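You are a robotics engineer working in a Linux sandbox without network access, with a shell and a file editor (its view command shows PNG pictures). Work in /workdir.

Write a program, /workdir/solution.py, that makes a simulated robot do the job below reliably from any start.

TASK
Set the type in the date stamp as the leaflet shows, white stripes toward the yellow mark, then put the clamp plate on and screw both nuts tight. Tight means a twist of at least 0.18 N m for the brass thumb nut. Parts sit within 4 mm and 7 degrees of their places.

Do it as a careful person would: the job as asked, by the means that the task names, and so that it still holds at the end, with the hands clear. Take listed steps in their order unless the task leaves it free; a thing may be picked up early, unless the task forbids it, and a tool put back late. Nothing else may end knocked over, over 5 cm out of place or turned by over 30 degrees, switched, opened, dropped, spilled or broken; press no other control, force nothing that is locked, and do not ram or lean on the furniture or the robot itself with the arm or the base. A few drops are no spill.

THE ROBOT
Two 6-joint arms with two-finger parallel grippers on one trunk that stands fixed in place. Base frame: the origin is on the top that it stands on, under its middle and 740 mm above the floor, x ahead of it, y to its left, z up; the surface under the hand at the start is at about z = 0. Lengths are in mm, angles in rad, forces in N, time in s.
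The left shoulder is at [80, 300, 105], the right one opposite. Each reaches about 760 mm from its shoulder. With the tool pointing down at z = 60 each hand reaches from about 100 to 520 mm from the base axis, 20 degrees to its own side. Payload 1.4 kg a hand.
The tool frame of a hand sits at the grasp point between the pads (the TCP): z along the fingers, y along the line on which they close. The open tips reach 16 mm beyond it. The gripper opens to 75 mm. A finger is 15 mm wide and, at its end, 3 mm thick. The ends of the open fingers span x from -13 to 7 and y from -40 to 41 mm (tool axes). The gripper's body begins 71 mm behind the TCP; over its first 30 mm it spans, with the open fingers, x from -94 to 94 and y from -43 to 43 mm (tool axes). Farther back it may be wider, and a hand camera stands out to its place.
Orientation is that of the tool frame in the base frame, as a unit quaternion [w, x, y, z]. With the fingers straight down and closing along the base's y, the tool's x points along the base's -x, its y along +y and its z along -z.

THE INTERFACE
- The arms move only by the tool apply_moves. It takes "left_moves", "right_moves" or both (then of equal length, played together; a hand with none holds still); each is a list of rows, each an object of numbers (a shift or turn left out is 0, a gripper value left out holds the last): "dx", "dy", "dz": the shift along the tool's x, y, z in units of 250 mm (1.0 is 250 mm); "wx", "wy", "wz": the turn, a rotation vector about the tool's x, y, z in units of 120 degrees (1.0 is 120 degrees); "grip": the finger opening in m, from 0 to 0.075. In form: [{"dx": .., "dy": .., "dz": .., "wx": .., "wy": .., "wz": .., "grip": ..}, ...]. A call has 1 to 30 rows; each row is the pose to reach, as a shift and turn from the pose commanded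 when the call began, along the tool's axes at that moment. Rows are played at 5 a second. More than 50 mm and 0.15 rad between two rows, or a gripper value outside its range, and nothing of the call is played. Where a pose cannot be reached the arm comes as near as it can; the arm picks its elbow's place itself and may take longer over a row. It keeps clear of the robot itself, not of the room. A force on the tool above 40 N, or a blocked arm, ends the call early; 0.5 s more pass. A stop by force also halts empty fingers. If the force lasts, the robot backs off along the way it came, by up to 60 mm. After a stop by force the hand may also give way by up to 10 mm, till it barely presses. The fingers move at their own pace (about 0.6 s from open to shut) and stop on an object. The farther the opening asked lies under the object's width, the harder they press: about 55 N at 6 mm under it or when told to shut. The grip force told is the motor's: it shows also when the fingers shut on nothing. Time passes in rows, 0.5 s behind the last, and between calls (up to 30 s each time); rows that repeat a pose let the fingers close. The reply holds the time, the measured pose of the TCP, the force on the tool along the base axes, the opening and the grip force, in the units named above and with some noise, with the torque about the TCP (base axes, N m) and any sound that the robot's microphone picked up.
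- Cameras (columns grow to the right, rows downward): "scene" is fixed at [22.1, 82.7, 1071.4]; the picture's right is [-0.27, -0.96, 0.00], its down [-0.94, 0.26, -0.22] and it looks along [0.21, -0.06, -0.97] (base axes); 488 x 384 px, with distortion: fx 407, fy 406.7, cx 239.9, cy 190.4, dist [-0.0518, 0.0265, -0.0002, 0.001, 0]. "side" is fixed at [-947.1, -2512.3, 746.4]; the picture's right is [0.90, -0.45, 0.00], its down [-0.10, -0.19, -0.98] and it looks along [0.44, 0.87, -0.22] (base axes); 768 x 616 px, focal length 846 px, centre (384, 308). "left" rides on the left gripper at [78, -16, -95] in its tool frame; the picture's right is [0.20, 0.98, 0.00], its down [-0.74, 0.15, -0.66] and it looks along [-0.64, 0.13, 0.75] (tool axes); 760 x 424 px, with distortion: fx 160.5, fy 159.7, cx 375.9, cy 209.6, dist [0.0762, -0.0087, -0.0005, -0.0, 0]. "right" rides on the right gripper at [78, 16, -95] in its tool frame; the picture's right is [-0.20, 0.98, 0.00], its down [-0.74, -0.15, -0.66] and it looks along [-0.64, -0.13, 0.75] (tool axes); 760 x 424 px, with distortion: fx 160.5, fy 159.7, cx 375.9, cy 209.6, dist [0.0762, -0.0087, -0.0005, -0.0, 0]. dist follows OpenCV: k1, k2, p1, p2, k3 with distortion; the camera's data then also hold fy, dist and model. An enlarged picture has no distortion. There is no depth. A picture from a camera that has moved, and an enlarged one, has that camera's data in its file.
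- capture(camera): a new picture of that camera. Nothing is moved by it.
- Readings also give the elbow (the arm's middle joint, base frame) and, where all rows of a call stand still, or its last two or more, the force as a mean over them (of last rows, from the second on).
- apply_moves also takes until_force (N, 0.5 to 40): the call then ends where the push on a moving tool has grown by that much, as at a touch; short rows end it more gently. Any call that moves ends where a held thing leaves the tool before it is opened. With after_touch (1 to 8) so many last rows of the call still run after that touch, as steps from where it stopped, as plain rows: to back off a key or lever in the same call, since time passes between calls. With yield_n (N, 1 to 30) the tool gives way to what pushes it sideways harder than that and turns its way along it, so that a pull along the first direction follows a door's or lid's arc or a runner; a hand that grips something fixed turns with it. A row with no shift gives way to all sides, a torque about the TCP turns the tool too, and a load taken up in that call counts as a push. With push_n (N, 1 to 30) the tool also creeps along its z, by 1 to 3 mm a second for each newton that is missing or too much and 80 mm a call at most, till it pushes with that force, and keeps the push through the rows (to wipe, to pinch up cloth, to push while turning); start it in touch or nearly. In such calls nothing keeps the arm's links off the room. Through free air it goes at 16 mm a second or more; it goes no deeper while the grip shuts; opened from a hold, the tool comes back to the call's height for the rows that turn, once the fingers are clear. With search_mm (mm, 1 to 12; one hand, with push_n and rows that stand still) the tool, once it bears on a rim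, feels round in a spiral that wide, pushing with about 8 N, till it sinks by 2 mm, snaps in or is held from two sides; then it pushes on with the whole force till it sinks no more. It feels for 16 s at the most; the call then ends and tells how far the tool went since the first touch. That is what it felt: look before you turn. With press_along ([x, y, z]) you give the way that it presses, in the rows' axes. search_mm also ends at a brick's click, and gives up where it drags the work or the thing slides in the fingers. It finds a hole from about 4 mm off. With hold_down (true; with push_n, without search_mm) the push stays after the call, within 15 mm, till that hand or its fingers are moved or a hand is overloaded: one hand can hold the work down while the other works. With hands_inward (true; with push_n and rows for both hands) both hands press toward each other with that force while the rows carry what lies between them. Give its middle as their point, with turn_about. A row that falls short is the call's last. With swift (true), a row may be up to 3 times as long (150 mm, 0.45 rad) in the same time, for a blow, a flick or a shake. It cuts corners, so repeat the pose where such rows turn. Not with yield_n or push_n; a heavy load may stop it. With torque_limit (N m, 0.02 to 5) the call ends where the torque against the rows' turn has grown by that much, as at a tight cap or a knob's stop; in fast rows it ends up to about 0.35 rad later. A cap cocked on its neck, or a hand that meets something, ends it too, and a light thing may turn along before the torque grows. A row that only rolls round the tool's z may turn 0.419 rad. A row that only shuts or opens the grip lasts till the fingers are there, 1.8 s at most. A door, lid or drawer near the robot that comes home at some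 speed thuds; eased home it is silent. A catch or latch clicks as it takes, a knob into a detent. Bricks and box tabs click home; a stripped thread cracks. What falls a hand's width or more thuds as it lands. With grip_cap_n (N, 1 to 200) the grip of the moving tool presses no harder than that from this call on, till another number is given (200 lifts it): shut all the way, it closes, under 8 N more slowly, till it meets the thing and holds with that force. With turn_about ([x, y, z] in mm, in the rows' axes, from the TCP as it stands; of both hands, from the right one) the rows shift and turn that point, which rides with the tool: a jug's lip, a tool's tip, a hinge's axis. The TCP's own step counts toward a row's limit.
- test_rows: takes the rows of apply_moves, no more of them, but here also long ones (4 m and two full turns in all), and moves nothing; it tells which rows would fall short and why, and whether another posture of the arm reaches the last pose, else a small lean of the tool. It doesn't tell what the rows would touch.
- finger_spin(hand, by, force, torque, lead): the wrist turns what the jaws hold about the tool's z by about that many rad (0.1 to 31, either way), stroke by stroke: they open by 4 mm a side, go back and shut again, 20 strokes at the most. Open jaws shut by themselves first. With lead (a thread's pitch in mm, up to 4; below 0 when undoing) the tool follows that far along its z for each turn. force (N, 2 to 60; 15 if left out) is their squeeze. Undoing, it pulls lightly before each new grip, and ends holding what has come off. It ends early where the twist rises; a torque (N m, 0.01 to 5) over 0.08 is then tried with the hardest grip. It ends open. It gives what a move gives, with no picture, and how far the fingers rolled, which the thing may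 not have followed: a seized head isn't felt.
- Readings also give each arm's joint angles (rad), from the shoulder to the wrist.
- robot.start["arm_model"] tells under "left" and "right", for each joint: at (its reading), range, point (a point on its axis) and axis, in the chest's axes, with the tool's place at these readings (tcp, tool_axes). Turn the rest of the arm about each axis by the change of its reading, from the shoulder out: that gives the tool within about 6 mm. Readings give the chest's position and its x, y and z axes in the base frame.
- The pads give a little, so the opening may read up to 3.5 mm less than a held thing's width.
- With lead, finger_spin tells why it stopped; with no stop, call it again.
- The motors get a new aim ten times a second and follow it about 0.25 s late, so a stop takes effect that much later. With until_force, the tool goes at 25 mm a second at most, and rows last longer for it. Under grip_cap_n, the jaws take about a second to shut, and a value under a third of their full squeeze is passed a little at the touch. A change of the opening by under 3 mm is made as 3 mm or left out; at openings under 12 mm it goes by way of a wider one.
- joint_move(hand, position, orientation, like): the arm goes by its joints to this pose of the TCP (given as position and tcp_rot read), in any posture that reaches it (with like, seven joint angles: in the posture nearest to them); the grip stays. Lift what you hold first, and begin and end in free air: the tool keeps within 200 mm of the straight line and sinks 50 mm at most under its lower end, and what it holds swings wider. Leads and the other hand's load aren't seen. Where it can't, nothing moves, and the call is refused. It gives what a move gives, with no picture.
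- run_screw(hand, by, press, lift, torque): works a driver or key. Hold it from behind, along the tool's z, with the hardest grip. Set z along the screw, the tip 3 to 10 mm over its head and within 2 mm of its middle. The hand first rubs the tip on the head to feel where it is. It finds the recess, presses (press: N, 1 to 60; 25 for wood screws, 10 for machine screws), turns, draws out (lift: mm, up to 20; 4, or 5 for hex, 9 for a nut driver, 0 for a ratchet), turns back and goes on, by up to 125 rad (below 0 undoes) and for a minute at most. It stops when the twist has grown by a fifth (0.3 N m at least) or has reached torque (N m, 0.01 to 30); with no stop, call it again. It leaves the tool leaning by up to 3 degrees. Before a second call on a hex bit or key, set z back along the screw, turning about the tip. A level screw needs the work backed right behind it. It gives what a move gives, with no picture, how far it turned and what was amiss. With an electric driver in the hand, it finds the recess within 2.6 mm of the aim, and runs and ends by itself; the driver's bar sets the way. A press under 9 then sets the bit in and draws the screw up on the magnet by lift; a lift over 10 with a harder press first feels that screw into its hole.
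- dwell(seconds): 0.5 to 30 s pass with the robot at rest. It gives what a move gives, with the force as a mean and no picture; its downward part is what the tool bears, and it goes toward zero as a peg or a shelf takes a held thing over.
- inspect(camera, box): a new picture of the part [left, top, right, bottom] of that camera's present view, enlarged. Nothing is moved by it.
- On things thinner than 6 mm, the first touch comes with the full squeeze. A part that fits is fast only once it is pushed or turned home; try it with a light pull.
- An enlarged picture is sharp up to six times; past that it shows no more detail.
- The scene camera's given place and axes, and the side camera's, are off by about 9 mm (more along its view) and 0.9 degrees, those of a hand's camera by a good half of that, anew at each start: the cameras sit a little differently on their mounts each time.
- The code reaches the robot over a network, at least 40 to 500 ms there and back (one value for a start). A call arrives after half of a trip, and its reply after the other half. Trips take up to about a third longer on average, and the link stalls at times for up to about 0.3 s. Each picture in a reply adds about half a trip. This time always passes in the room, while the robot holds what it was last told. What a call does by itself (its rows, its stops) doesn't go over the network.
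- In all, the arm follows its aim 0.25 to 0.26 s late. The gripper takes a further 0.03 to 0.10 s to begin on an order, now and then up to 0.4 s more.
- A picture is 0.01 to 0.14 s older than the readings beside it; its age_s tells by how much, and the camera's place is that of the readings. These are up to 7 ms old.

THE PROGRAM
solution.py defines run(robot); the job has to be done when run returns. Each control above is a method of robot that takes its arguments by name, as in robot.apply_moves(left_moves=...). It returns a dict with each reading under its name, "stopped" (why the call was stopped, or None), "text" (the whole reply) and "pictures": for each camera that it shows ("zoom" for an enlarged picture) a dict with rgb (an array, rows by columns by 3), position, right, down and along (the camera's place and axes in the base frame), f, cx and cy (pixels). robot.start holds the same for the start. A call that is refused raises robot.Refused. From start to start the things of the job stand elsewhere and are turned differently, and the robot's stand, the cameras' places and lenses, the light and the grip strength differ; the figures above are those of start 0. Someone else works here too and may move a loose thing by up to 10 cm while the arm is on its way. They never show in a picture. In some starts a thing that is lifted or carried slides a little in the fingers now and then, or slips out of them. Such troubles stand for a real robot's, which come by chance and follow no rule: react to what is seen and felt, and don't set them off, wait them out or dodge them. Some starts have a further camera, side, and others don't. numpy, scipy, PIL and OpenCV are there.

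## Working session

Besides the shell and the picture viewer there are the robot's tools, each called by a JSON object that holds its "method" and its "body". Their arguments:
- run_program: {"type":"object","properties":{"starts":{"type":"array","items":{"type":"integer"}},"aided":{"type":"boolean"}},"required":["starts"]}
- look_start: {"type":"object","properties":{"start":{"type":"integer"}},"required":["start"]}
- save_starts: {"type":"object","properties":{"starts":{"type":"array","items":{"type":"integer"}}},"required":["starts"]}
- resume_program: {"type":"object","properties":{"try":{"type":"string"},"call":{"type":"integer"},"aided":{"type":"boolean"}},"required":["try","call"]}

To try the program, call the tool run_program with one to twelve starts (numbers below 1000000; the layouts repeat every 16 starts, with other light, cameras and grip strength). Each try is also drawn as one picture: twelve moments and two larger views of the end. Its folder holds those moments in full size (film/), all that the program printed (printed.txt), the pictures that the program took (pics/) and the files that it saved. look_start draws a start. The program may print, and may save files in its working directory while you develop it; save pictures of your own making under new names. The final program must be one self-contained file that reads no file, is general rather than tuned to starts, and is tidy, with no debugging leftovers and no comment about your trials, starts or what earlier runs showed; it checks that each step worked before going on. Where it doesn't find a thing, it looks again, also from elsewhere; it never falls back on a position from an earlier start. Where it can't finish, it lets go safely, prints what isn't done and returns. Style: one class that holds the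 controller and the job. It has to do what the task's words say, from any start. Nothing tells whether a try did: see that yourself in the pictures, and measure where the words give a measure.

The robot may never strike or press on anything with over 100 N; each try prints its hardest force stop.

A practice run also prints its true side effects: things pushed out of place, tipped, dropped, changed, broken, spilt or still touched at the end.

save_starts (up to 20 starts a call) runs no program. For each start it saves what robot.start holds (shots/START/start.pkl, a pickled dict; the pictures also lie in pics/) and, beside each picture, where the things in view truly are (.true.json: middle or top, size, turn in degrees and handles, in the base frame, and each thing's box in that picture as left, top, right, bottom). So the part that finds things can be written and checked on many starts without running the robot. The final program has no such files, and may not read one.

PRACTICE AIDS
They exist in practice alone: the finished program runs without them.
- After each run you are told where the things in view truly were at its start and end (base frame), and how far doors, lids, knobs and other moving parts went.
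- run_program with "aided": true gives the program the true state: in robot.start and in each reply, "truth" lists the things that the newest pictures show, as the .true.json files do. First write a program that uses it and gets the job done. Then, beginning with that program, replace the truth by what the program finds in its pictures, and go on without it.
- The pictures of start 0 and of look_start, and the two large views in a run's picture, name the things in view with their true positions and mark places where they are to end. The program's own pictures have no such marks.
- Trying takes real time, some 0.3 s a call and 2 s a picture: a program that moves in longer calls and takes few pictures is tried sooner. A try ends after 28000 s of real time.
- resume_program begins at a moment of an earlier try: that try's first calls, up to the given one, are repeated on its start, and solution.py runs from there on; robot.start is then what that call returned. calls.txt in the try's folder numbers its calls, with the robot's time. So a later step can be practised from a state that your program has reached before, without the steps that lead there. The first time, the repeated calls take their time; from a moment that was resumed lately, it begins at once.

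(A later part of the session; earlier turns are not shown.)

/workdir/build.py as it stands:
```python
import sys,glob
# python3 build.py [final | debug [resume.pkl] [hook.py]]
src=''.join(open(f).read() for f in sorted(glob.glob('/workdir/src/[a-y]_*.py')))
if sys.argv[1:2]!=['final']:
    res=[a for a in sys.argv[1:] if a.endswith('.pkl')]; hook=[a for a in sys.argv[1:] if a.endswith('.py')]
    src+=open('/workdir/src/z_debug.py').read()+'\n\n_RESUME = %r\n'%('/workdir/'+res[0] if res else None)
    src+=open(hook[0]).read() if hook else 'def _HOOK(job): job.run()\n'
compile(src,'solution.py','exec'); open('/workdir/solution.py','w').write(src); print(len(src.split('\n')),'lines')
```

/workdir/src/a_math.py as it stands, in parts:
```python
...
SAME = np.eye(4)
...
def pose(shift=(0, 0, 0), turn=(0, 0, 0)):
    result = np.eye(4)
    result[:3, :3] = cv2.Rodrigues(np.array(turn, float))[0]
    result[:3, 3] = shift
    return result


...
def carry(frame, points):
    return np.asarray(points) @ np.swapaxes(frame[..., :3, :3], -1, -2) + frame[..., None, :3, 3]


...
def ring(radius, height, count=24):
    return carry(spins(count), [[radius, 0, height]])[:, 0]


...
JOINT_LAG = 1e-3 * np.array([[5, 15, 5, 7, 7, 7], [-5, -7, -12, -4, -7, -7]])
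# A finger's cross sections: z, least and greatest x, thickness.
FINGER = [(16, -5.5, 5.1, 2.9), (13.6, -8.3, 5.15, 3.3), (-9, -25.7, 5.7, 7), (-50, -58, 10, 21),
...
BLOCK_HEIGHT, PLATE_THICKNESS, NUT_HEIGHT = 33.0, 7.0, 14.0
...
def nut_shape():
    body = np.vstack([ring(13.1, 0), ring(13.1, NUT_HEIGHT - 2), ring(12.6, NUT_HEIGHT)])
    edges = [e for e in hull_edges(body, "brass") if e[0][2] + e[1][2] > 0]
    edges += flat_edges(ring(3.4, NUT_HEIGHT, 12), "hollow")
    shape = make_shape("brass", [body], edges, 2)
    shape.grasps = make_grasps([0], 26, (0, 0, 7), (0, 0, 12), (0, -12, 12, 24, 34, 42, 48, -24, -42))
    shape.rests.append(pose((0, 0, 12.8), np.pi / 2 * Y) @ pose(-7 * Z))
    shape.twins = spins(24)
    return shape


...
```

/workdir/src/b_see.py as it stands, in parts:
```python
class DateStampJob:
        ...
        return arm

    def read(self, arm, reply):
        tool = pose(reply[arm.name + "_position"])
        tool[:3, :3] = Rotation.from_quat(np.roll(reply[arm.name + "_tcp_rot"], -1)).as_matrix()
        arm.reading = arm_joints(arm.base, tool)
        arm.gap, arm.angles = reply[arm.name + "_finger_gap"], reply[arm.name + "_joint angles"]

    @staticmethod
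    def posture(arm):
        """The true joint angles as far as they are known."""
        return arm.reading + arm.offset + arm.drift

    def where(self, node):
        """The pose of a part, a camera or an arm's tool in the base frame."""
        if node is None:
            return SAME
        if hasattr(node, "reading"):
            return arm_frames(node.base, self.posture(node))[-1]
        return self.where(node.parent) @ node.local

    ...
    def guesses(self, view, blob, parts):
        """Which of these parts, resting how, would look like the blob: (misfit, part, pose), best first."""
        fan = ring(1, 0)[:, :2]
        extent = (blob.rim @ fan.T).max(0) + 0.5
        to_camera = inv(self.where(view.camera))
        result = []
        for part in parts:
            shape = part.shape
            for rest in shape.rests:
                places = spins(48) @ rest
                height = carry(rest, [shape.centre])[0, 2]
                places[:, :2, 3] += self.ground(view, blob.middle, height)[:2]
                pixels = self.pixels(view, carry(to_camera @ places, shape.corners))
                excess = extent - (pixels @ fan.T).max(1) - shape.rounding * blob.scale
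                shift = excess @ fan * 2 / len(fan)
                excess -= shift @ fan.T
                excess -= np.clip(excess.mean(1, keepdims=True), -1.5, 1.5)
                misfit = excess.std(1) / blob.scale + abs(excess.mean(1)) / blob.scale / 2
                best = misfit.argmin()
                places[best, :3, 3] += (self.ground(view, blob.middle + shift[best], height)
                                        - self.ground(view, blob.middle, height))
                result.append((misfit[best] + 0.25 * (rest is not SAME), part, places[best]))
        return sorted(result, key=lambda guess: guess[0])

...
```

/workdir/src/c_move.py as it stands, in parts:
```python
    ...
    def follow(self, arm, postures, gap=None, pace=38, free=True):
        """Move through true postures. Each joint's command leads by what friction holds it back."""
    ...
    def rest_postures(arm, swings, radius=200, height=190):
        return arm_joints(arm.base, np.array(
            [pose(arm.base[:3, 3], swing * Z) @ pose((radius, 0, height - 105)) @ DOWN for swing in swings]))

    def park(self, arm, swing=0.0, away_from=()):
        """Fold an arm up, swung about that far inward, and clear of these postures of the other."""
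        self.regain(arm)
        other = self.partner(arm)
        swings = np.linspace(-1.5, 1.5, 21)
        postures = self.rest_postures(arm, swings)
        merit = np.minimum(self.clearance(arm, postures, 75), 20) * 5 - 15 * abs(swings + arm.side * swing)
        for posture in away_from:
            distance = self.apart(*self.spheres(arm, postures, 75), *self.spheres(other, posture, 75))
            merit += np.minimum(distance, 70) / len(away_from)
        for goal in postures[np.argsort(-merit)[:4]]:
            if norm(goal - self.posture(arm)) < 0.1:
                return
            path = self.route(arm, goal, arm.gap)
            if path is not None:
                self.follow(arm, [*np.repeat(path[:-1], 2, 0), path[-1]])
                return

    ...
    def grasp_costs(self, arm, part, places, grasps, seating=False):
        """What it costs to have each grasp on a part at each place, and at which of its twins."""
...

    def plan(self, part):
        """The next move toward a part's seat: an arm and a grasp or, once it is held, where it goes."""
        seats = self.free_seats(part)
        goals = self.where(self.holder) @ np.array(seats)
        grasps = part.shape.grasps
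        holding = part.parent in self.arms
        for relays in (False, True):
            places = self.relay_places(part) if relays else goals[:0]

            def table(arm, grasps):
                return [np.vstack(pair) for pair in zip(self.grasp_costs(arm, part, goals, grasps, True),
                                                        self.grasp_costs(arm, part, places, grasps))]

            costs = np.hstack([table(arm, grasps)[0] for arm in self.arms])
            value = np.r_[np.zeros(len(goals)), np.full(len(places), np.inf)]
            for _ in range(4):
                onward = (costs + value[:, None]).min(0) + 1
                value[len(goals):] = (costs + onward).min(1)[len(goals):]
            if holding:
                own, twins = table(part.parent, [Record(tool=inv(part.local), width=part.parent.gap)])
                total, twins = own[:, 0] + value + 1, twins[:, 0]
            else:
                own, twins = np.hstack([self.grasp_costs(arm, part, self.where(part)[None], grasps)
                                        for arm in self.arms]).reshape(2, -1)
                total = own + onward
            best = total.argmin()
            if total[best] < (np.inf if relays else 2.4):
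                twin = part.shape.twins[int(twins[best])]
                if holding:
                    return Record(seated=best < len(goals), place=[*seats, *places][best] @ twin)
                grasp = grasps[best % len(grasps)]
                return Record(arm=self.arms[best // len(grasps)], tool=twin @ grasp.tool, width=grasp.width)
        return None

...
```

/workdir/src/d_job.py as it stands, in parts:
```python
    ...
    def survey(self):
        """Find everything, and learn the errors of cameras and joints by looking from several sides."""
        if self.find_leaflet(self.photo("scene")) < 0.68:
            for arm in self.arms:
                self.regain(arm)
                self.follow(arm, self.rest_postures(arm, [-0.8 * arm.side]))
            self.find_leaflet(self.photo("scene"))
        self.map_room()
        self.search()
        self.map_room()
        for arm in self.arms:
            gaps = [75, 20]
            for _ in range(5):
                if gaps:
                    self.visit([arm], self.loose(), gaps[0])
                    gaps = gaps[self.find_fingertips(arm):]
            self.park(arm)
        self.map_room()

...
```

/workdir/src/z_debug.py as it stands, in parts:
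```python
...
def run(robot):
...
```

```bash
cd /workdir; cat > rep.py <<'E'
def edit(f):
    f='/workdir/src/'+f
    def rep(a,b,n=1):
        s=open(f).read(); assert s.count(a)>=1,('missing',a); assert n==0 or s.count(a)==n,('count',s.count(a),a); open(f,'w').write(s.replace(a,b))
    def span(a,b,new):
        s=open(f).read(); i=s.index(a); k=s.index(b,i) if b else len(s); open(f,'w').write(s[:i]+new+s[k:])
    rep.span=span
    return rep
A,B,C,D,Zz=map(edit,('a_math.py','b_see.py','c_move.py','d_job.py','z_debug.py'))
E
python3 - <<'E'
from rep import *
A("ring(13.1, 0), ring(13.1, NUT_HEIGHT - 2), ring(12.6, NUT_HEIGHT)","ring(12.9, 0), ring(12.9, NUT_HEIGHT - 2), ring(12.3, NUT_HEIGHT)")
A("ring(3.4, NUT_HEIGHT, 12)","ring(3.3, NUT_HEIGHT, 12)")
A("# A finger's cross","FOLDED = np.array([0, -0.35, 0.32, 1.25, 0, 0])\n# A finger's cross")
B("misfit[best] + 0.25 * (rest is not SAME)","misfit[best] + 0.8 * (rest[2, 2] < 0.9)")
C.span("    @staticmethod\n    def rest_postures","    def park(","")
C("postures = self.rest_postures(arm, swings)","postures = FOLDED + np.outer(swings, np.eye(6)[0])")
D("self.follow(arm, self.rest_postures(arm, [-0.8 * arm.side]))","self.follow(arm, [FOLDED - 0.8 * arm.side * np.eye(6)[0]])")
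C("""                own, twins = np.hstack([self.grasp_costs(arm, part, self.where(part)[None], grasps)
                                        for arm in self.arms]).reshape(2, -1)
                total = own + onward
""","""                starts = np.array([self.twisted(part, twist) for twist in twists])
                own, twins = np.concatenate([self.grasp_costs(arm, part, starts, grasps)
                                             for arm in self.arms], -1)
                total, twins = (own + onward + 4 * abs(twists)[:, None]).ravel(), twins.ravel()
""")
C("""                return Record(arm=self.arms[best // len(grasps)], tool=twin @ grasp.tool, width=grasp.width)
""","""                twist, arm = divmod(best // len(grasps), 2)
                return Record(arm=self.arms[arm], width=grasp.width,
                              tool=inv(self.where(part)) @ starts[twist] @ twin @ grasp.tool)
""")
C("""        holding = part.parent in self.arms
""","""        holding = part.parent in self.arms
        # A block that stands free turns with the closing pads, so it may be taken a little askew.
        twists = np.array([0, -0.2, 0.2, -0.4, 0.4] if part in self.blocks and part.parent is None else [0])
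""")
C("""    def plan(self, part):""","""    def twisted(self, part, angle):
        place = self.where(part)
        centre = carry(place, [part.shape.centre])[0]
        return pose(centre, angle * Z) @ pose(-centre) @ place

    def plan(self, part):""")
E
python3 dry.py 2>&1 | uniq -c | cut -c1-220| tail -60
```

```text
      1 0 sim 239 cpu 2 9 redday:r0 redmon:l0 redyea:r0 redyea:r0 redwor:l0 blueda:r0 bluemo:r0 blueye:l0 bluewo:r0
      1 1 sim 225 cpu 2 9 redday:r0 redmon:l0 redyea:r0 redwor:r12 blueda:l0 bluemo:r0 blueye:r0 bluewo:r0 bluewo:r0
      1 2 sim 203 cpu 2 9 redday:l0 redmon:l0 redyea:l0 redwor:l0 blueda:l42 blueda:l0 bluemo:l0 blueye:l11 bluewo:l0
      8 Trouble: no way is free for the right arm.
      9 Trouble: no way to handle the blue year block was found.
      1 FAIL the blue year block isn't in its place
      1 3 sim 232 cpu 78 10 redday:l0 redmon:r24 redmon:l0 redyea:l24 redyea:l0 redwor:r42 redwor:l0 blueda:l0 bluemo:r12 bluemo:l0
      1 Trouble: there is no room to take the red year block.
      1 4 sim 239 cpu 2 11 redday:l0 redmon:l12 redyea:l0 redyea:l11 redwor:l24 redwor:l0 blueda:l0 bluemo:r0 bluemo:l0 blueye:l0 bluewo:l11
      1 5 sim 244 cpu 2 10 redday:r0 redmon:l0 redyea:r11 redwor:l0 redwor:l0 blueda:l11 bluemo:r0 blueye:r24 blueye:r0 bluewo:r0
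      1 Trouble: no way is free for the left arm.
      1 6 sim 234 cpu 12 9 redday:l0 redmon:l0 redyea:l34 redyea:l0 redwor:l0 blueda:l0 bluemo:l0 blueye:l0 bluewo:l0
      9 Trouble: a pose is out of the left arm's reach.
      1 FAIL the red month block isn't in its place
      1 7 sim 64 cpu 1 2 redday:r0 redmon:l12
      1 8 sim 285 cpu 3 12 redday:r0 redday:l0 redmon:l0 redyea:l0 redyea:l0 redwor:l0 blueda:l11 bluemo:l0 blueye:l24 blueye:l0 bluewo:l0 bluewo:l0
      1 9 sim 250 cpu 3 11 redday:l12 redmon:l24 redmon:l0 redyea:r0 redyea:l0 redwor:l0 blueda:l0 bluemo:l0 blueye:l42 blueye:l0 bluewo:l0
      1 10 sim 205 cpu 2 9 redday:l0 redmon:l0 redyea:l0 redwor:l11 blueda:l24 blueda:l0 bluemo:l0 blueye:l11 bluewo:l0
      1 11 sim 254 cpu 3 11 redday:r42 redday:l0 redmon:l0 redyea:r11 redyea:l0 redwor:l0 blueda:l0 bluemo:l0 blueye:l0 bluewo:r0 bluewo:l0
      1 12 sim 196 cpu 1 8 redday:r0 redmon:r0 redyea:r0 redwor:r0 blueda:l0 bluemo:l0 blueye:l0 bluewo:r0
      1 13 sim 197 cpu 1 8 redday:l0 redmon:l11 redyea:l0 redwor:l0 blueda:l0 bluemo:l0 blueye:l0 bluewo:l0
      1 14 sim 260 cpu 3 10 redday:l0 redmon:l0 redyea:l0 redwor:l12 blueda:l42 blueda:l0 bluemo:r11 bluemo:l0 blueye:l0 bluewo:l0
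      1 15 sim 217 cpu 2 9 redday:l0 redmon:l0 redyea:l0 redwor:l0 blueda:l0 bluemo:l0 blueye:l42 blueye:l0 bluewo:l11
```

```bash
cd /workdir; python3 build.py
```

```text
1580 lines
```

{"method": "run_program", "body": {"starts": [1,0,11,8]}}

```text
start 1: the program ran to its end; ended at 381 s after 354 calls; force stops 0; side effects: none; picture: runs/012_start1/film.png
truly, at the start (base frame, mm): type holder middle [214.0, -59.0, 24.0], turned -4.0 degrees; red word block middle [299.0, -159.0, 17.0], turned -122.0 degrees; red day block middle [301.0, -211.0, 17.0], turned -173.0 degrees; red month block middle [359.0, 27.0, 17.0], turned -131.0 degrees; red year block middle [393.0, -255.0, 17.0], turned -23.0 degrees; blue word block middle [424.0, -343.0, 17.0], turned -167.0 degrees; blue day block middle [206.0, 204.0, 17.0], turned -26.0 degrees; blue month block middle [306.0, -273.0, 17.0], turned -3.0 degrees; blue year block middle [152.0, 58.0, 17.0], turned -90.0 degrees; clamp plate middle [452.0, 30.0, 4.0], turned -103.0 degrees; brass thumb nut middle [351.0, 209.0, 7.0], turned 105.0 degrees; brass thumb nut middle [352.0, -181.0, 7.0], turned -179.0 degrees; date stamp leaflet middle [629.0, -50.0, 133.0], turned -90.0 degrees
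truly, at the end (base frame, mm): type holder middle [214.0, -59.0, 24.0], turned -4.0 degrees; red word block middle [257.0, -47.0, 37.0], turned -3.0 degrees; red day block middle [224.0, -45.0, 37.0], turned -3.0 degrees; red month block middle [201.0, -44.0, 37.0], turned -4.0 degrees; red year block middle [168.0, -42.0, 37.0], turned -3.0 degrees; blue word block middle [254.0, -77.0, 37.0], turned -3.0 degrees; blue day block middle [221.0, -75.0, 37.0], turned -3.0 degrees; blue month block middle [198.0, -74.0, 37.0], turned -3.0 degrees; blue year block middle [166.0, -71.0, 37.0], turned -3.0 degrees; clamp plate middle [452.0, 30.0, 4.0], turned -103.0 degrees; brass thumb nut middle [351.0, 209.0, 7.0], turned 105.0 degrees; brass thumb nut middle [352.0, -181.0, 7.0], turned -179.0 degrees; date stamp leaflet middle [629.0, -50.0, 133.0], turned -90.0 degrees
Trouble: the blue year block isn't in the fingers as it should be.
sim 380 s, wall 539 s, 354 calls

start 0: the program ran to its end; ended at 402 s after 335 calls; force stops 0; side effects: none; picture: runs/012_start0/film.png
truly, at the start (base frame, mm): type holder middle [228.0, -118.0, 24.0], turned 6.0 degrees; red word block middle [346.0, 195.0, 17.0], turned -168.0 degrees; red day block middle [154.0, -296.0, 17.0], turned -116.0 degrees; red month block middle [467.0, 222.0, 17.0], turned -11.0 degrees; red year block middle [442.0, -394.0, 17.0], turned 132.0 degrees; blue word block middle [388.0, -358.0, 17.0], turned 81.0 degrees; blue day block middle [137.0, -32.0, 17.0], turned 34.0 degrees; blue month block middle [208.0, -363.0, 17.0], turned -119.0 degrees; blue year block middle [339.0, 28.0, 17.0], turned -135.0 degrees; clamp plate middle [427.0, -133.0, 4.0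], turned -85.0 degrees; brass thumb nut middle [239.0, -22.0, 7.0], turned 37.0 degrees; brass thumb nut middle [299.0, -377.0, 7.0], turned 62.0 degrees; date stamp leaflet middle [603.0, -245.0, 133.0], turned -89.0 degrees
truly, at the end (base frame, mm): type holder middle [228.0, -118.0, 24.0], turned 6.0 degrees; red word block middle [267.0, -99.0, 37.0], turned 6.0 degrees; red day block middle [235.0, -103.0, 37.0], turned 6.0 degrees; red month block middle [211.0, -105.0, 37.0], turned 6.0 degrees; red year block middle [179.0, -108.0, 37.0], turned 6.0 degrees; blue word block middle [270.0, -129.0, 37.0], turned 6.0 degrees; blue day block middle [238.0, -133.0, 37.0], turned 6.0 degrees; blue month block middle [214.0, -135.0, 37.0], turned 6.0 degrees; blue year block middle [182.0, -137.0, 37.0], turned 6.0 degrees; clamp plate middle [427.0, -133.0, 4.0], turned -85.0 degrees; brass thumb nut middle [239.0, -22.0, 7.0], turned 37.0 degrees; brass thumb nut middle [299.0, -377.0, 7.0], turned 62.0 degrees; date stamp leaflet middle [603.0, -245.0, 133.0], turned -89.0 degrees
sim 401 s, wall 546 s, 335 calls

start 11: the program ran to its end; ended at 465 s after 427 calls; force stops 0; side effects: none; picture: runs/012_start11/film.png
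truly, at the start (base frame, mm): type holder middle [319.0, 165.0, 24.0], turned -91.0 degrees; red word block middle [299.0, 436.0, 17.0], turned -69.0 degrees; red day block middle [564.0, -104.0, 17.0], turned 165.0 degrees; red month block middle [350.0, 510.0, 17.0], turned 149.0 degrees; red year block middle [486.0, -47.0, 17.0], turned -132.0 degrees; blue word block middle [207.0, -209.0, 17.0], turned -113.0 degrees; blue day block middle [414.0, 340.0, 17.0], turned 74.0 degrees; blue month block middle [407.0, 8.0, 17.0], turned -143.0 degrees; blue year block middle [183.0, 207.0, 17.0], turned -14.0 degrees; clamp plate middle [417.0, 180.0, 4.0], turned 83.0 degrees; brass thumb nut middle [230.0, 123.0, 7.0], turned 42.0 degrees; brass thumb nut middle [493.0, 212.0, 7.0], turned 117.0 degrees; date stamp leaflet middle [629.0, 150.0, 133.0], turned -90.0 degrees
truly, at the end (base frame, mm): type holder middle [319.0, 165.0, 24.0], turned -91.0 degrees; red word block middle [333.0, 124.0, 37.0], turned -91.0 degrees; red day block middle [334.0, 157.0, 37.0], turned -91.0 degrees; red month block middle [334.0, 180.0, 37.0], turned -91.0 degrees; red year block middle [334.0, 212.0, 37.0], turned -91.0 degrees; blue word block middle [303.0, 124.0, 37.0], turned -91.0 degrees; blue day block middle [304.0, 157.0, 37.0], turned -91.0 degrees; blue month block middle [305.0, 180.0, 37.0], turned -91.0 degrees; blue year block middle [304.0, 212.0, 37.0], turned -91.0 degrees; clamp plate middle [417.0, 180.0, 4.0], turned 83.0 degrees; brass thumb nut middle [230.0, 123.0, 7.0], turned 42.0 degrees; brass thumb nut middle [493.0, 212.0, 7.0], turned 117.0 degrees; date stamp leaflet middle [629.0, 150.0, 133.0], turned -90.0 degrees
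Trouble: the red year block wasn't gripped as planned.
Trouble: the red year block isn't where it was.
Trouble: the red year block isn't where it was.
Trouble: the blue month block doesn't go into its slot.
sim 465 s, wall 633 s, 427 calls

start 8: the program ran to its end; ended at 320 s after 265 calls; force stops 0; side effects: none; picture: runs/012_start8/film.png
truly, at the start (base frame, mm): type holder middle [252.0, 220.0, 24.0], turned -178.0 degrees; red word block middle [345.0, 345.0, 17.0], turned -37.0 degrees; red day block middle [269.0, -150.0, 17.0], turned -23.0 degrees; red month block middle [339.0, 415.0, 17.0], turned 143.0 degrees; red year block middle [413.0, 317.0, 17.0], turned -19.0 degrees; blue word block middle [145.0, 26.0, 17.0], turned -90.0 degrees; blue day block middle [536.0, 379.0, 17.0], turned -167.0 degrees; blue month block middle [194.0, -31.0, 17.0], turned 152.0 degrees; blue year block middle [588.0, 426.0, 17.0], turned -28.0 degrees; clamp plate middle [441.0, 57.0, 4.0], turned 46.0 degrees; brass thumb nut middle [527.0, 290.0, 7.0], turned -5.0 degrees; brass thumb nut middle [293.0, 16.0, 7.0], turned -46.0 degrees; date stamp leaflet middle [551.0, -56.0, 133.0], turned -135.0 degrees
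truly, at the end (base frame, mm): type holder middle [252.0, 220.0, 24.0], turned -178.0 degrees; red word block middle [345.0, 345.0, 17.0], turned -37.0 degrees; red day block middle [269.0, -150.0, 17.0], turned -23.0 degrees; red month block middle [339.0, 415.0, 17.0], turned 143.0 degrees; red year block middle [413.0, 317.0, 17.0], turned -19.0 degrees; blue word block middle [145.0, 26.0, 17.0], turned -90.0 degrees; blue day block middle [536.0, 379.0, 17.0], turned -167.0 degrees; blue month block middle [194.0, -31.0, 17.0], turned 152.0 degrees; blue year block middle [588.0, 426.0, 17.0], turned -28.0 degrees; clamp plate middle [441.0, 57.0, 4.0], turned 46.0 degrees; brass thumb nut middle [527.0, 290.0, 7.0], turned -5.0 degrees; brass thumb nut middle [293.0, 16.0, 7.0], turned -46.0 degrees; date stamp leaflet middle [551.0, -56.0, 133.0], turned -135.0 degrees
Trouble: the red day block isn't where it was.
Trouble: the red day block isn't where it was.
Trouble: the red day block isn't where it was.
Trouble: the red day block isn't where it was.
Trouble: the red day block isn't where it was.
Trouble: can't tell which way the red day block faces.
Trouble: the red day block isn't where it was.
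Trouble: the red day block isn't where it was.
Trouble: can't tell which way the red day block faces.
Traceback (most recent call last):
  File "solution.py", line 1569, in run
    _HOOK(job)
    ~~~~~^^^^^
  File "solution.py", line 1579, in _HOOK
    def _HOOK(job): job.run()
                    ~~~~~~~^^
  File "solution.py", line 1471, in run
    self.install(block)
    ~~~~~~~~~~~~^^^^^^^
  File "solution.py", line 1521, in f
    r = orig(self, *a, **k)
  File "solution.py", line 1466, in install
    raise RuntimeError(f"the {part.name} isn't in its place")
RuntimeError: the red day block isn't in its place

sim 319 s, wall 381 s, 265 calls
```

```bash
cd /workdir; grep -n "INSTALL" runs/012_start0/trace.txt | cut -c1-200; awk '/INSTALL red month/,/INSTALL red year/' runs/012_start0/trace.txt | cut -c1-190
```

```text
148:  63 p48    59.8 INSTALL red day block call 63 offsets [array([ 1.4,  0.2,  0.4,  3.5,  1.6, -1.5]), array([ 1.8, -1.5,  0.4, -0.7, -1.1, -0.5])]
213:  94 p60   100.6 INSTALL red month block call 94 offsets [array([ 1.9,  0.1,  0.4,  3.8,  1.6, -1.5]), array([ 2.1, -0.5, -0.1, -1.3, -0.9, -0.6])]
294: 141 p78   153.2 INSTALL red year block call 141 offsets [array([ 2.1,  0.1,  0.3,  3.9,  1.4, -1.5]), array([ 2.2, -0.5, -0.1, -1.3, -0.9, -0.6])]
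361: 178 p89   205.5 INSTALL red word block call 178 offsets [array([ 2.1,  0.2,  0.2,  3.9,  1.4, -1.5]), array([ 2.2, -0.6,  0. , -1.4, -0.8, -0.6])]
414: 208 p99   243.0 INSTALL blue day block call 208 offsets [array([ 2.2,  0.4, -0.1,  4.1,  1.3, -1.3]), array([ 2.2, -0.6, -0. , -1.4, -0.8, -0.5])]
465: 236 p109  278.7 INSTALL blue month block call 236 offsets [array([ 2.2,  0.4, -0.2,  4. ,  1.3, -1.3]), array([ 2.3, -0.5, -0.1, -1.3, -0.9, -0.4])]
542: 279 p125  329.4 INSTALL blue year block call 279 offsets [array([ 2.2,  0.4, -0.2,  4.1,  1.3, -1.3]), array([ 2.3, -0.4, -0.2, -1.3, -0.8, -0.4])]
601: 312 p137  370.3 INSTALL blue word block call 312 offsets [array([ 2.2,  0.5, -0.2,  4. ,  1.3, -1.3]), array([ 2.3, -0.4, -0.2, -1.3, -0.8, -0.4])]
  94 p60   100.6 INSTALL red month block call 94 offsets [array([ 1.9,  0.1,  0.4,  3.8,  1.6, -1.5]), array([ 2.1, -0.5, -0.1, -1.3, -0.9, -0.6])]
  94 p60   100.6  plan red month block ('left', array([ -5.,   0.,  31.,   0., 180.,   0.]), 14)
  94 p60   100.6  > pick red month block
  94 p60   100.6  > park right
  95 p60   105.2     follow right [ 272.8 -298.6  179.4] err [-1.   1.4 -0.2] mrad [  5. -12.  10.  -7.   2.   1.] [0 0 1 1 1 1] gap 28.0 F [1.5, 0.0, 1.4]
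  96 p60   107.5     follow left [450.2 242.5  75.6] err [-0.1  3.8  3. ] mrad [  7. -17.  15. -10.   7.   1.] [0 1 0 1 1 0] gap 30.0 F [-8.7, 1.6, -3.0]
  97 p61   107.5    identify red [455. 238.  12.] None None None
  97 p61   107.5     fit red month block left sup 0.89 share 0.97 surp 2.3 [-2.5 -0.9 -1.1  0.   0.5 -0.6]
  97 p61   107.5    look left red month block True [455.  238.4  -0.3   0.3  -0.   -8.1] facing 2.0
  98 p61   109.4     follow left [449.  240.4  42. ] err [-1.   1.6  2.4] mrad [ 4. -9.  5.  2.  0. -2.] [0 1 1 0 0 1] gap 30.0 F [1.7, 0.3, 2.0]
  99 p61   110.8     follow left [450.3 238.7  31.1] err [ 0.2 -0.2  0.4] mrad [ 0.  1. -3.  2. -2.  1.] [0 1 1 0 0 1] gap 30.0 F [0.8, 0.2, 2.4]
 100 p61   112.0     grip left 0 13.2
 101 p61   113.2     follow left [446.1 239.2  34.8] err [-4.   0.3 -3.9] mrad [-1.  0. 18. -4.  1. -0.] [0 0 0 1 0 1] gap 13.2 F [-1.7, 0.3, -2.0]
 102 p61   114.6     follow left [447.4 238.9  67.9] err [-2.7  0.2 -4.8] mrad [-1.  1. 19. -8.  1.  2.] [0 0 0 1 0 1] gap 13.2 F [0.2, 0.4, -2.8]
 103 p62   114.6     fit red month block left sup 0.96 share 0.51 surp 1.0 [ 1.2  0.1  0.2 -0.3 -0.5  0.2]
 103 p62   114.6    hold [  -5.3   -0.2   30.8   -0.3 -179.7   -0.4]
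 103 p62   114.6  plan red month block {'seated': np.True_, 'place': array([-14.5,  15. ,  20. ,   0. ,   0. ,   0. ])}
 103 p62   114.6  > insert_block left
 104 p62   118.9     follow left [ 200.4 -102.7   97.7] err [-2.7 -1.4  4.5] mrad [ -6. -14.   6.  -7.  -4.   4.] [0 1 1 0 0 0] gap 13.2 F [0.8, -2.0, 2.9]
 105 p63   118.9     fit holder left sup 1.00 share 0.76 surp 0.9 [-1.9  0.6  1.  -0.   0.1 -0.1]
 105 p63   118.9    look left holder True [ 228.3 -112.8    0.4   -0.2    0.1    8. ] facing 12.0
 106 p64   118.9     fit red month block left sup 0.95 share 0.44 surp 0.0 [-0.1  0.   0.  -0.   0.2  0.1]
 106 p64   118.9    hold [  -5.3   -0.2   30.7   -0.4 -179.8   -0.4]
 107 p64   121.1     follow left [ 199.8 -100.8   87.1] err [-0.8  1.  -2. ] mrad [-1. 10. -8. 10.  1.  6.] [0 1 1 0 0 0] gap 13.2 F [0.1, 1.5, -0.1]
 108 p64   122.7     follow left [ 207.4 -100.1   59.8] err [ 0.9  0.5 -4.3] mrad [ 1. 13. -4.  2.  3.  1.] [1 1 1 0 1 1] gap 13.2 F [1.4, -5.4, 1.6]
 109 p65   122.7     fit holder left sup 0.99 share 0.65 surp 1.7 [ 2.2  1.3  0.2  0.  -0.2  0.2]
 109 p65   122.7    look left holder True [ 228.3 -112.6    0.4   -0.2    0.1    8. ] facing 12.0
 110 p66   122.7     fit red month block left sup 1.00 share 0.20 surp 0.1 [-0.1 -0.  -0.1 -0.1  0.3 -0. ]
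 110 p66   122.7    hold [ -5.4  -0.2  30.9   0.4 179.9   0.5]
 110 p66   122.7    miss red month block [-1.96  0.11  8.    0.61  0.59 -0.09]
 111 p66   124.9     follow left [204.5 -99.   62.2] err [-0.7  1.6 -7.1] mrad [ 1. 17.  2.  3. -4.  1.] [1 0 0 1 1 0] gap 13.2 F [-1.1, 0.3, -2.7]
 112 p66   126.1     follow left [ 201.7 -100.9   83. ] err [ 1.2  0.8 -6.3] mrad [ 4. 19. -6.  6. -1. -3.] [0 0 0 1 0 0] gap 13.2 F [0.0, 0.7, -2.2]
 113 p66   127.5     follow left [ 205.8 -100.7   62.4] err [-0.6 -0.3 -1.9] mrad [ -1.  -3.  13. -12.  -2.  -2.] [1 0 1 0 1 1] gap 13.2 F [2.1, -4.2, 0.6]
 114 p67   127.5     fit holder left sup 0.99 share 0.67 surp 0.3 [ 0.2 -0.1  0.9 -0.1 -0.1  0. ]
 114 p67   127.5    look left holder True [ 228.3 -112.5    0.4   -0.3    0.1    8. ] facing 12.0
 115 p68   127.5     fit red month block left sup 1.00 share 0.30 surp 0.0 [-0.1  0.  -0.1 -0.   0.2 -0. ]
 115 p68   127.5    hold [ -5.4  -0.2  30.9   0.4 179.7   0.5]
 115 p68   127.5    miss red month block [-1.42  0.43 10.42 -0.07  0.38  0.08]
 116 p68   129.5     follow left [203.2 -99.6  67.6] err [-2.   1.  -1.7] mrad [-1.  0.  8. -1. -6.  4.] [0 0 0 1 1 1] gap 13.2 F [-0.5, 0.1, -2.8]
 117 p68   130.7     follow left [201.6 -99.5  87.2] err [ 1.2  2.1 -2.2] mrad [ 3.  0.  8. -2.  4.  8.] [0 0 0 1 1 0] gap 13.2 F [0.5, 0.3, -2.8]
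 118 p68   132.3     follow left [ 206.9 -102.    65.1] err [ 0.5 -1.6  0.8] mrad [ -2.   5. -12.   5.   4.  -6.] [1 1 1 0 1 0] gap 13.2 F [-0.9, -0.9, 1.1]
 119 p69   132.3     fit holder left sup 0.99 share 0.64 surp 0.7 [-0.6 -0.1 -0.8  0.1 -0.   0. ]
 119 p69   132.3    look left holder True [ 228.2 -112.5    0.4   -0.3    0.1    8. ] facing 12.0
 120 p70   132.3     fit red month block left sup 1.00 share 0.48 surp 0.3 [ 0.  -0.1  0.3  0.  -0.3 -0.1]
 120 p70   132.3    hold [  -5.3   -0.2   30.6   -0.3 -180.    -0.4]
 120 p70   132.3    miss red month block [ 0.44 -1.11 14.69 -0.07 -0.48  0.16]
 121 p70   134.3     follow left [ 204.9 -100.1   66.8] err [-0.3  0.3 -2.3] mrad [-0.  4.  3. -1. -0. -3.] [1 1 0 1 0 0] gap 13.2 F [-1.7, 3.7, -2.1]
 122 p70   135.4     follow left [ 200.2 -102.9   87.1] err [-0.2 -1.3 -1.9] mrad [-4.  7. -5.  0.  7. -5.] [0 0 0 1 0 0] gap 13.2 F [1.2, -0.2, -2.5]
 123 p70   137.0     follow left [ 205.9 -101.    64.8] err [-0.5 -0.7  0.8] mrad [ -0.  -9.  12. -11.  -3. -10.] [1 0 1 0 0 1] gap 13.2 F [2.0, -5.4, 1.4]
 124 p71   137.0     fit holder left sup 0.99 share 0.68 surp 0.3 [ 0.3 -0.3  1.  -0.2 -0.1 -0. ]
 124 p71   137.0    look left holder True [ 228.2 -112.4    0.4   -0.3    0.1    8. ] facing 12.0
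 125 p72   137.0     fit red month block left sup 0.98 share 0.49 surp 0.3 [-0.1 -0.1  0.3 -0.  -0.2 -0.1]
 125 p72   137.0    hold [  -5.1   -0.1   30.5   -0.2 -179.8   -0.4]
 125 p72   137.0    miss red month block [-1.42 -0.43 13.03 -0.25  0.    0.51]
 126 p72   139.0     follow left [204.4 -99.6  69.5] err [-0.9  0.7  0.6] mrad [-0. -2.  1.  4. -2. -3.] [1 1 0 1 0 1] gap 13.2 F [-3.8, 7.9, -1.9]
 127 p72   140.2     follow left [ 199.9 -100.8   89. ] err [-0.7  0.7  0.2] mrad [-1.  1. -2.  6.  1. -6.] [0 0 0 1 0 0] gap 13.2 F [1.7, -0.7, -2.8]
 128 p72   141.8     follow left [ 206.  -100.8   67. ] err [-0.5 -0.6  3.1] mrad [ -1.   0. -12.  11.  -2.  -2.] [1 1 1 0 1 1] gap 13.2 F [0.4, -1.6, 2.6]
 129 p73   141.8     fit holder left sup 0.99 share 0.69 surp 0.2 [ 0.2  0.4 -0.6  0.  -0.1 -0. ]
 129 p73   141.8    look left holder True [ 228.2 -112.3    0.4   -0.3    0.1    8. ] facing 12.0
 130 p74   141.8     fit red month block left sup 0.92 share 0.49 surp 0.1 [-0.1 -0.1  0.2 -0.  -0.1 -0. ]
 130 p74   141.8    hold [  -5.    -0.1   30.3   -0.2 -179.7   -0.4]
 130 p74   141.8    miss red month block [-1.43 -0.62 16.92 -0.15  0.03  0.11]
 131 p74   143.8     follow left [205.8 -99.8  68. ] err [ 0.3  0.3 -0.7] mrad [ 1.  1.  1. -1.  0.  3.] [1 1 0 1 1 1] gap 13.2 F [-0.9, -1.5, 0.9]
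 132 p74   145.0     follow left [ 200.5 -101.4   86.5] err [-0.2 -0.1 -2.1] mrad [  0.  -6.  18. -16.  -2.  -4.] [0 0 0 1 0 0] gap 13.2 F [0.2, -0.8, -1.5]
 133 p74   146.6     follow left [ 207.2 -100.7   65. ] err [ 0.5 -0.6  1.3] mrad [-0. -2. -2. -2.  2.  2.] [1 1 1 0 1 1] gap 13.2 F [-1.2, 0.5, 0.5]
 134 p75   146.6     fit holder left sup 0.99 share 0.67 surp 0.1 [-0.   0.1 -0.2 -0.  -0.   0. ]
 134 p75   146.6    look left holder True [ 228.1 -112.3    0.4   -0.3    0.1    8. ] facing 12.0
 135 p76   146.6     fit red month block left sup 0.92 share 0.49 surp 0.1 [-0.1 -0.   0.2  0.   0.  -0. ]
 135 p76   146.6    hold [  -5.    -0.1   30.2   -0.2 -179.7   -0.4]
 135 p76   146.6    miss red month block [ 0.14 -0.46 14.38 -0.27 -0.14 -0.17]
 136 p76   149.2     follow left [207.4 -99.8  54.1] err [ 0.8  0.2 -1.6] mrad [ 1.  4. -1. -0.  2.  2.] [1 1 1 0 1 0] gap 13.2 F [0.4, -0.4, 1.2]
 136 p76   149.2    miss red month block [ 0.56  0.19  3.44  0.18 -0.08 -0.08]
 137 p76   150.4     follow left [207.6 -99.9  50.6] err [1.  0.1 0.9] mrad [ 1.  3. -8.  6.  2.  3.] [1 1 1 0 1 0] gap 13.2 F [0.7, -1.6, 3.5]
 137 p76   150.4    miss red month block [ 0.72 -0.05 -0.09  0.07 -0.07 -0.08]
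 138 p76   151.6     grip left 23.2 23.0
 139 p76   153.2     follow left [ 209.9 -100.1   95.6] err [ 1.7 -0.7  3.6] mrad [  1.   4. -22.  14.   5.   1.] [1 1 0 1 1 0] gap 23.0 F [-3.7, 8.5, -2.6]
 140 p77   153.2     fit holder left sup 0.99 share 0.79 surp 0.1 [-0.3  0.2 -0.1  0.   0.1 -0. ]
 140 p77   153.2    look left holder True [ 228.1 -112.2    0.4   -0.3    0.1    8. ] facing 12.0
 141 p78   153.2     fit red month block left sup 0.96 share 0.27 surp 0.3 [ 0.2 -0.3  0.1 -0.7 -0.2 -0.1]
 141 p78   153.2    look left red month block True [-14.3  14.9  20.   -0.7  -0.2  -0.2] facing 2.0
 141 p78   153.2    miss red month block [ 0.15 -0.1  -0.02 -0.66 -0.24 -0.15]
 141 p78   153.2 INSTALL red year block call 141 offsets [array([ 2.1,  0.1,  0.3,  3.9,  1.4, -1.5]), array([ 2.2, -0.5, -0.1, -1.3, -0.9, -0.6])]
```

```bash
cd /workdir; awk '/INSTALL red day/,0' runs/012_start8/trace.txt | cut -c1-170 | head -60
```

```text
  77 p62    89.1 INSTALL red day block call 77 offsets [array([ 0.1, -0.5,  0.4,  0.3, -0.9,  1.8]), array([-2.7, -7.4, -1.4, 12.2,  7.2, -9.5])]
  77 p62    89.1  plan red day block ('right', array([ -5.,   0.,  31.,   0., 180.,   0.]), 14)
  77 p62    89.1  > pick red day block
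  78 p62    91.5     follow right [ 260.1 -145.9   80. ] err [-1.   1.5  7. ] mrad [ 10.  -8. -21.  26.  -4.   5.] [1 1 1 0 0 1] gap 29.8 F [-2.5, -0.4, 2.7]
  79 p63    91.5    identify red [ 259. -222.   12.] None None None
  79 p63    91.5     fit red day block right sup 0.00 share 1.00 surp 0.0 [ 0.  0.  0.  0. -0.  0.]
  79 p63    91.5    look right red day block False [ 265.7 -149.4   -0.    -0.1    0.   -23. ] facing 1.0
  79 p63    91.5 PRINT Trouble: the red day block isn't where it was.
  79 p63    91.5  > recover left
  79 p63    91.5  > recover right
  80 p63    93.3     follow right [ 259.8 -145.4   87.9] err [-0.5  0.7  2.9] mrad [  4.   1. -12.  15.  -2.   3.] [1 0 0 1 0 1] gap 29.8 F [-0.1, -1.8, -2.6]
  80 p63    93.3  > search
  80 p63    93.3  > discover scene
  82 p65    93.3     fit red year block scene sup 0.93 share 1.00 surp 1.5 [ 0.2 -0.4 -1.5 -0.1 -0.  -4. ]
  82 p65    93.3     fit red year block scene sup 0.79 share 1.00 surp 1.7 [ 1.   0.2  1.9 -0.1  0.   4. ]
  82 p65    93.3     fit red year block scene sup 0.47 share 1.00 surp 7.2 [ 6.2  0.9 -0.5 -3.3  0.3 -1.2]
  82 p65    93.3    identify red [412. 319.  12.] red year block [411.6 319.3  -0.   -0.    0.1 160.9] 0
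  85 p68    93.3     fit red month block scene sup 0.98 share 1.00 surp 0.1 [ 0.   0.1 -0.3 -0.  -0.1  0.5]
  85 p68    93.3     fit red month block scene sup 0.87 share 1.00 surp 0.5 [ 0.8 -0.6 -0.1 -0.  -0.1 -0.6]
  85 p68    93.3     fit red day block scene sup 0.50 share 1.00 surp 2.5 [ 0.6 -0.3  0.8 -6.1  0.1 -0.1]
  85 p68    93.3    identify red [338. 417.  12.] red month block [337.8 417.6   0.    0.   -0.  143. ] 0
  87 p70    93.3  > park left 0
  87 p70    93.3  > park right 0
  88 p70   100.0     follow right [ 274.3 -268.6  182.2] err [ 2.9 -0.6  2.6] mrad [ -8.   2. -10.  -4.   6.  -6.] [0 0 0 1 1 0] gap 29.8 F [2.8, 0.3, 1.5]
  88 p70   100.0  > discover scene
  90 p72   100.0     fit red day block scene sup 0.90 share 1.00 surp 0.3 [-0.7  1.6 -2.6  0.2  0.  -0.2]
  90 p72   100.0     fit red day block scene sup 0.67 share 1.00 surp 0.3 [-0.8 -1.3  2.4  0.2 -0.   0. ]
  90 p72   100.0     fit red month block scene sup 0.50 share 1.00 surp 8.8 [-4.8  0.9 -1.4  0.2 -0.1 -0.4]
  90 p72   100.0    identify red [ 266. -151.   12.] red day block [ 265.7 -149.2   -0.    -0.1   -0.   -22.7] 0
  90 p72   100.0  > visit
  91 p72   103.3     follow left [287.6 322.  152.4] err [ 1.7 -0.3  0.5] mrad [ 1.  4. -4. -4. -4.  3.] [0 0 1 0 1 0] gap 20.2 F [2.5, 0.5, 3.9]
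  92 p73   103.3     fit red month block left sup 0.87 share 1.00 surp 0.8 [ 0.1 -1.7 -1.1  0.1 -0.7  0.5]
  92 p73   103.3     fit red month block left sup 0.89 share 1.00 surp 0.7 [-0.3  3.1  2.4  0.1  0.6  0.1]
  92 p73   103.3     fit red month block left sup 0.65 share 1.00 surp 2.5 [-0.6 -1.9  0.  -0.1  0.6 -0.6]
  92 p73   103.3    identify red [338. 419.  12.] red month block [338.  417.4  -0.    0.2  -0.1 143. ] 1.0
  92 p73   103.3    look left red month block True [338.  417.4  -0.    0.2  -0.1 143. ] facing 1.0
  93 p74   103.3     fit red year block left sup 0.81 share 1.00 surp 1.8 [ 2.7  2.5 -2.4  0.2  0.1  3.4]
  93 p74   103.3     fit red month block left None
  93 p74   103.3     fit red year block left sup 0.53 share 1.00 surp 2.5 [ 4.1 -2.2  2.5  0.2  0.1 -3.4]
  93 p74   103.3    identify red [413. 319.  12.] red year block [413.  318.7  -0.3   0.   -0.  -19. ] 2.0
  93 p74   103.3    look left red year block True [413.  318.7  -0.3   0.   -0.  -19. ] facing 2.0
  93 p74   103.3  > visit
  94 p74   106.7     follow right [ 260.9 -257.1  109.8] err [ 0.4 -0.5 -3.1] mrad [ -4.   4.   9. -10.   4.  -8.] [1 1 1 0 0 0] gap 29.8 F [0.9, -0.2, 1.5]
  95 p75   106.7    identify red [ 228. -123.   12.] None None None
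  95 p75   106.7     fit red day block right sup 0.05 share 1.00 surp 5.7 [-22.    0.1  -0.3  -0.2   1.    1.8]
  95 p75   106.7    look right red day block False [ 267.3 -149.8   -0.    -0.1   -0.   -22.6] facing 0
  95 p75   106.7  > visit
  96 p75   110.6     follow right [ 214.9 -161.9  136.2] err [-3.9 -0.6  0.1] mrad [ 11. -13.   8.   3.  -6.  14.] [1 0 0 1 1 0] gap 29.8 F [1.6, 1.8, -0.9]
  97 p76   110.6     fit red month block right sup 0.55 share 1.00 surp 10.2 [-25.7  -9.5  44.1   0.6   0.3   3.6]
  97 p76   110.6     fit red month block right sup 0.66 share 1.00 surp 2.1 [ -1.  -10.1  -7.3  -0.6  -3.7  -0.7]
  97 p76   110.6     fit red month block right sup 0.66 share 1.00 surp 2.1 [ 1.  10.1 -7.3  0.6  3.7 -0.7]
  97 p76   110.6    identify red [ 224. -137.   12.] None None None
  97 p76   110.6     fit red day block right sup 0.07 share 1.00 surp 5.6 [-23.3  -5.4  -1.   -0.7   1.1   1. ]
  97 p76   110.6    look right red day block False [ 267.3 -149.8   -0.    -0.1   -0.   -22.6] facing 0
  97 p76   110.6  > search
  97 p76   110.6  > discover scene
  99 p78   110.6     fit red day block scene sup 0.88 share 1.00 surp 0.3 [-0.7  1.6 -2.6  0.2  0.  -0. ]
  99 p78   110.6     fit red day block scene sup 0.66 share 1.00 surp 0.3 [-0.8 -1.1  2.1  0.2 -0.  -0.1]
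  99 p78   110.6     fit red month block scene sup 0.51 share 1.00 surp 8.7 [-4.9  1.  -1.5  0.2 -0.1 -0.2]
  99 p78   110.6    identify red [ 268. -152.   12.] red day block [ 267.3 -149.9   -0.    -0.1   -0.   -22.5] 0
```

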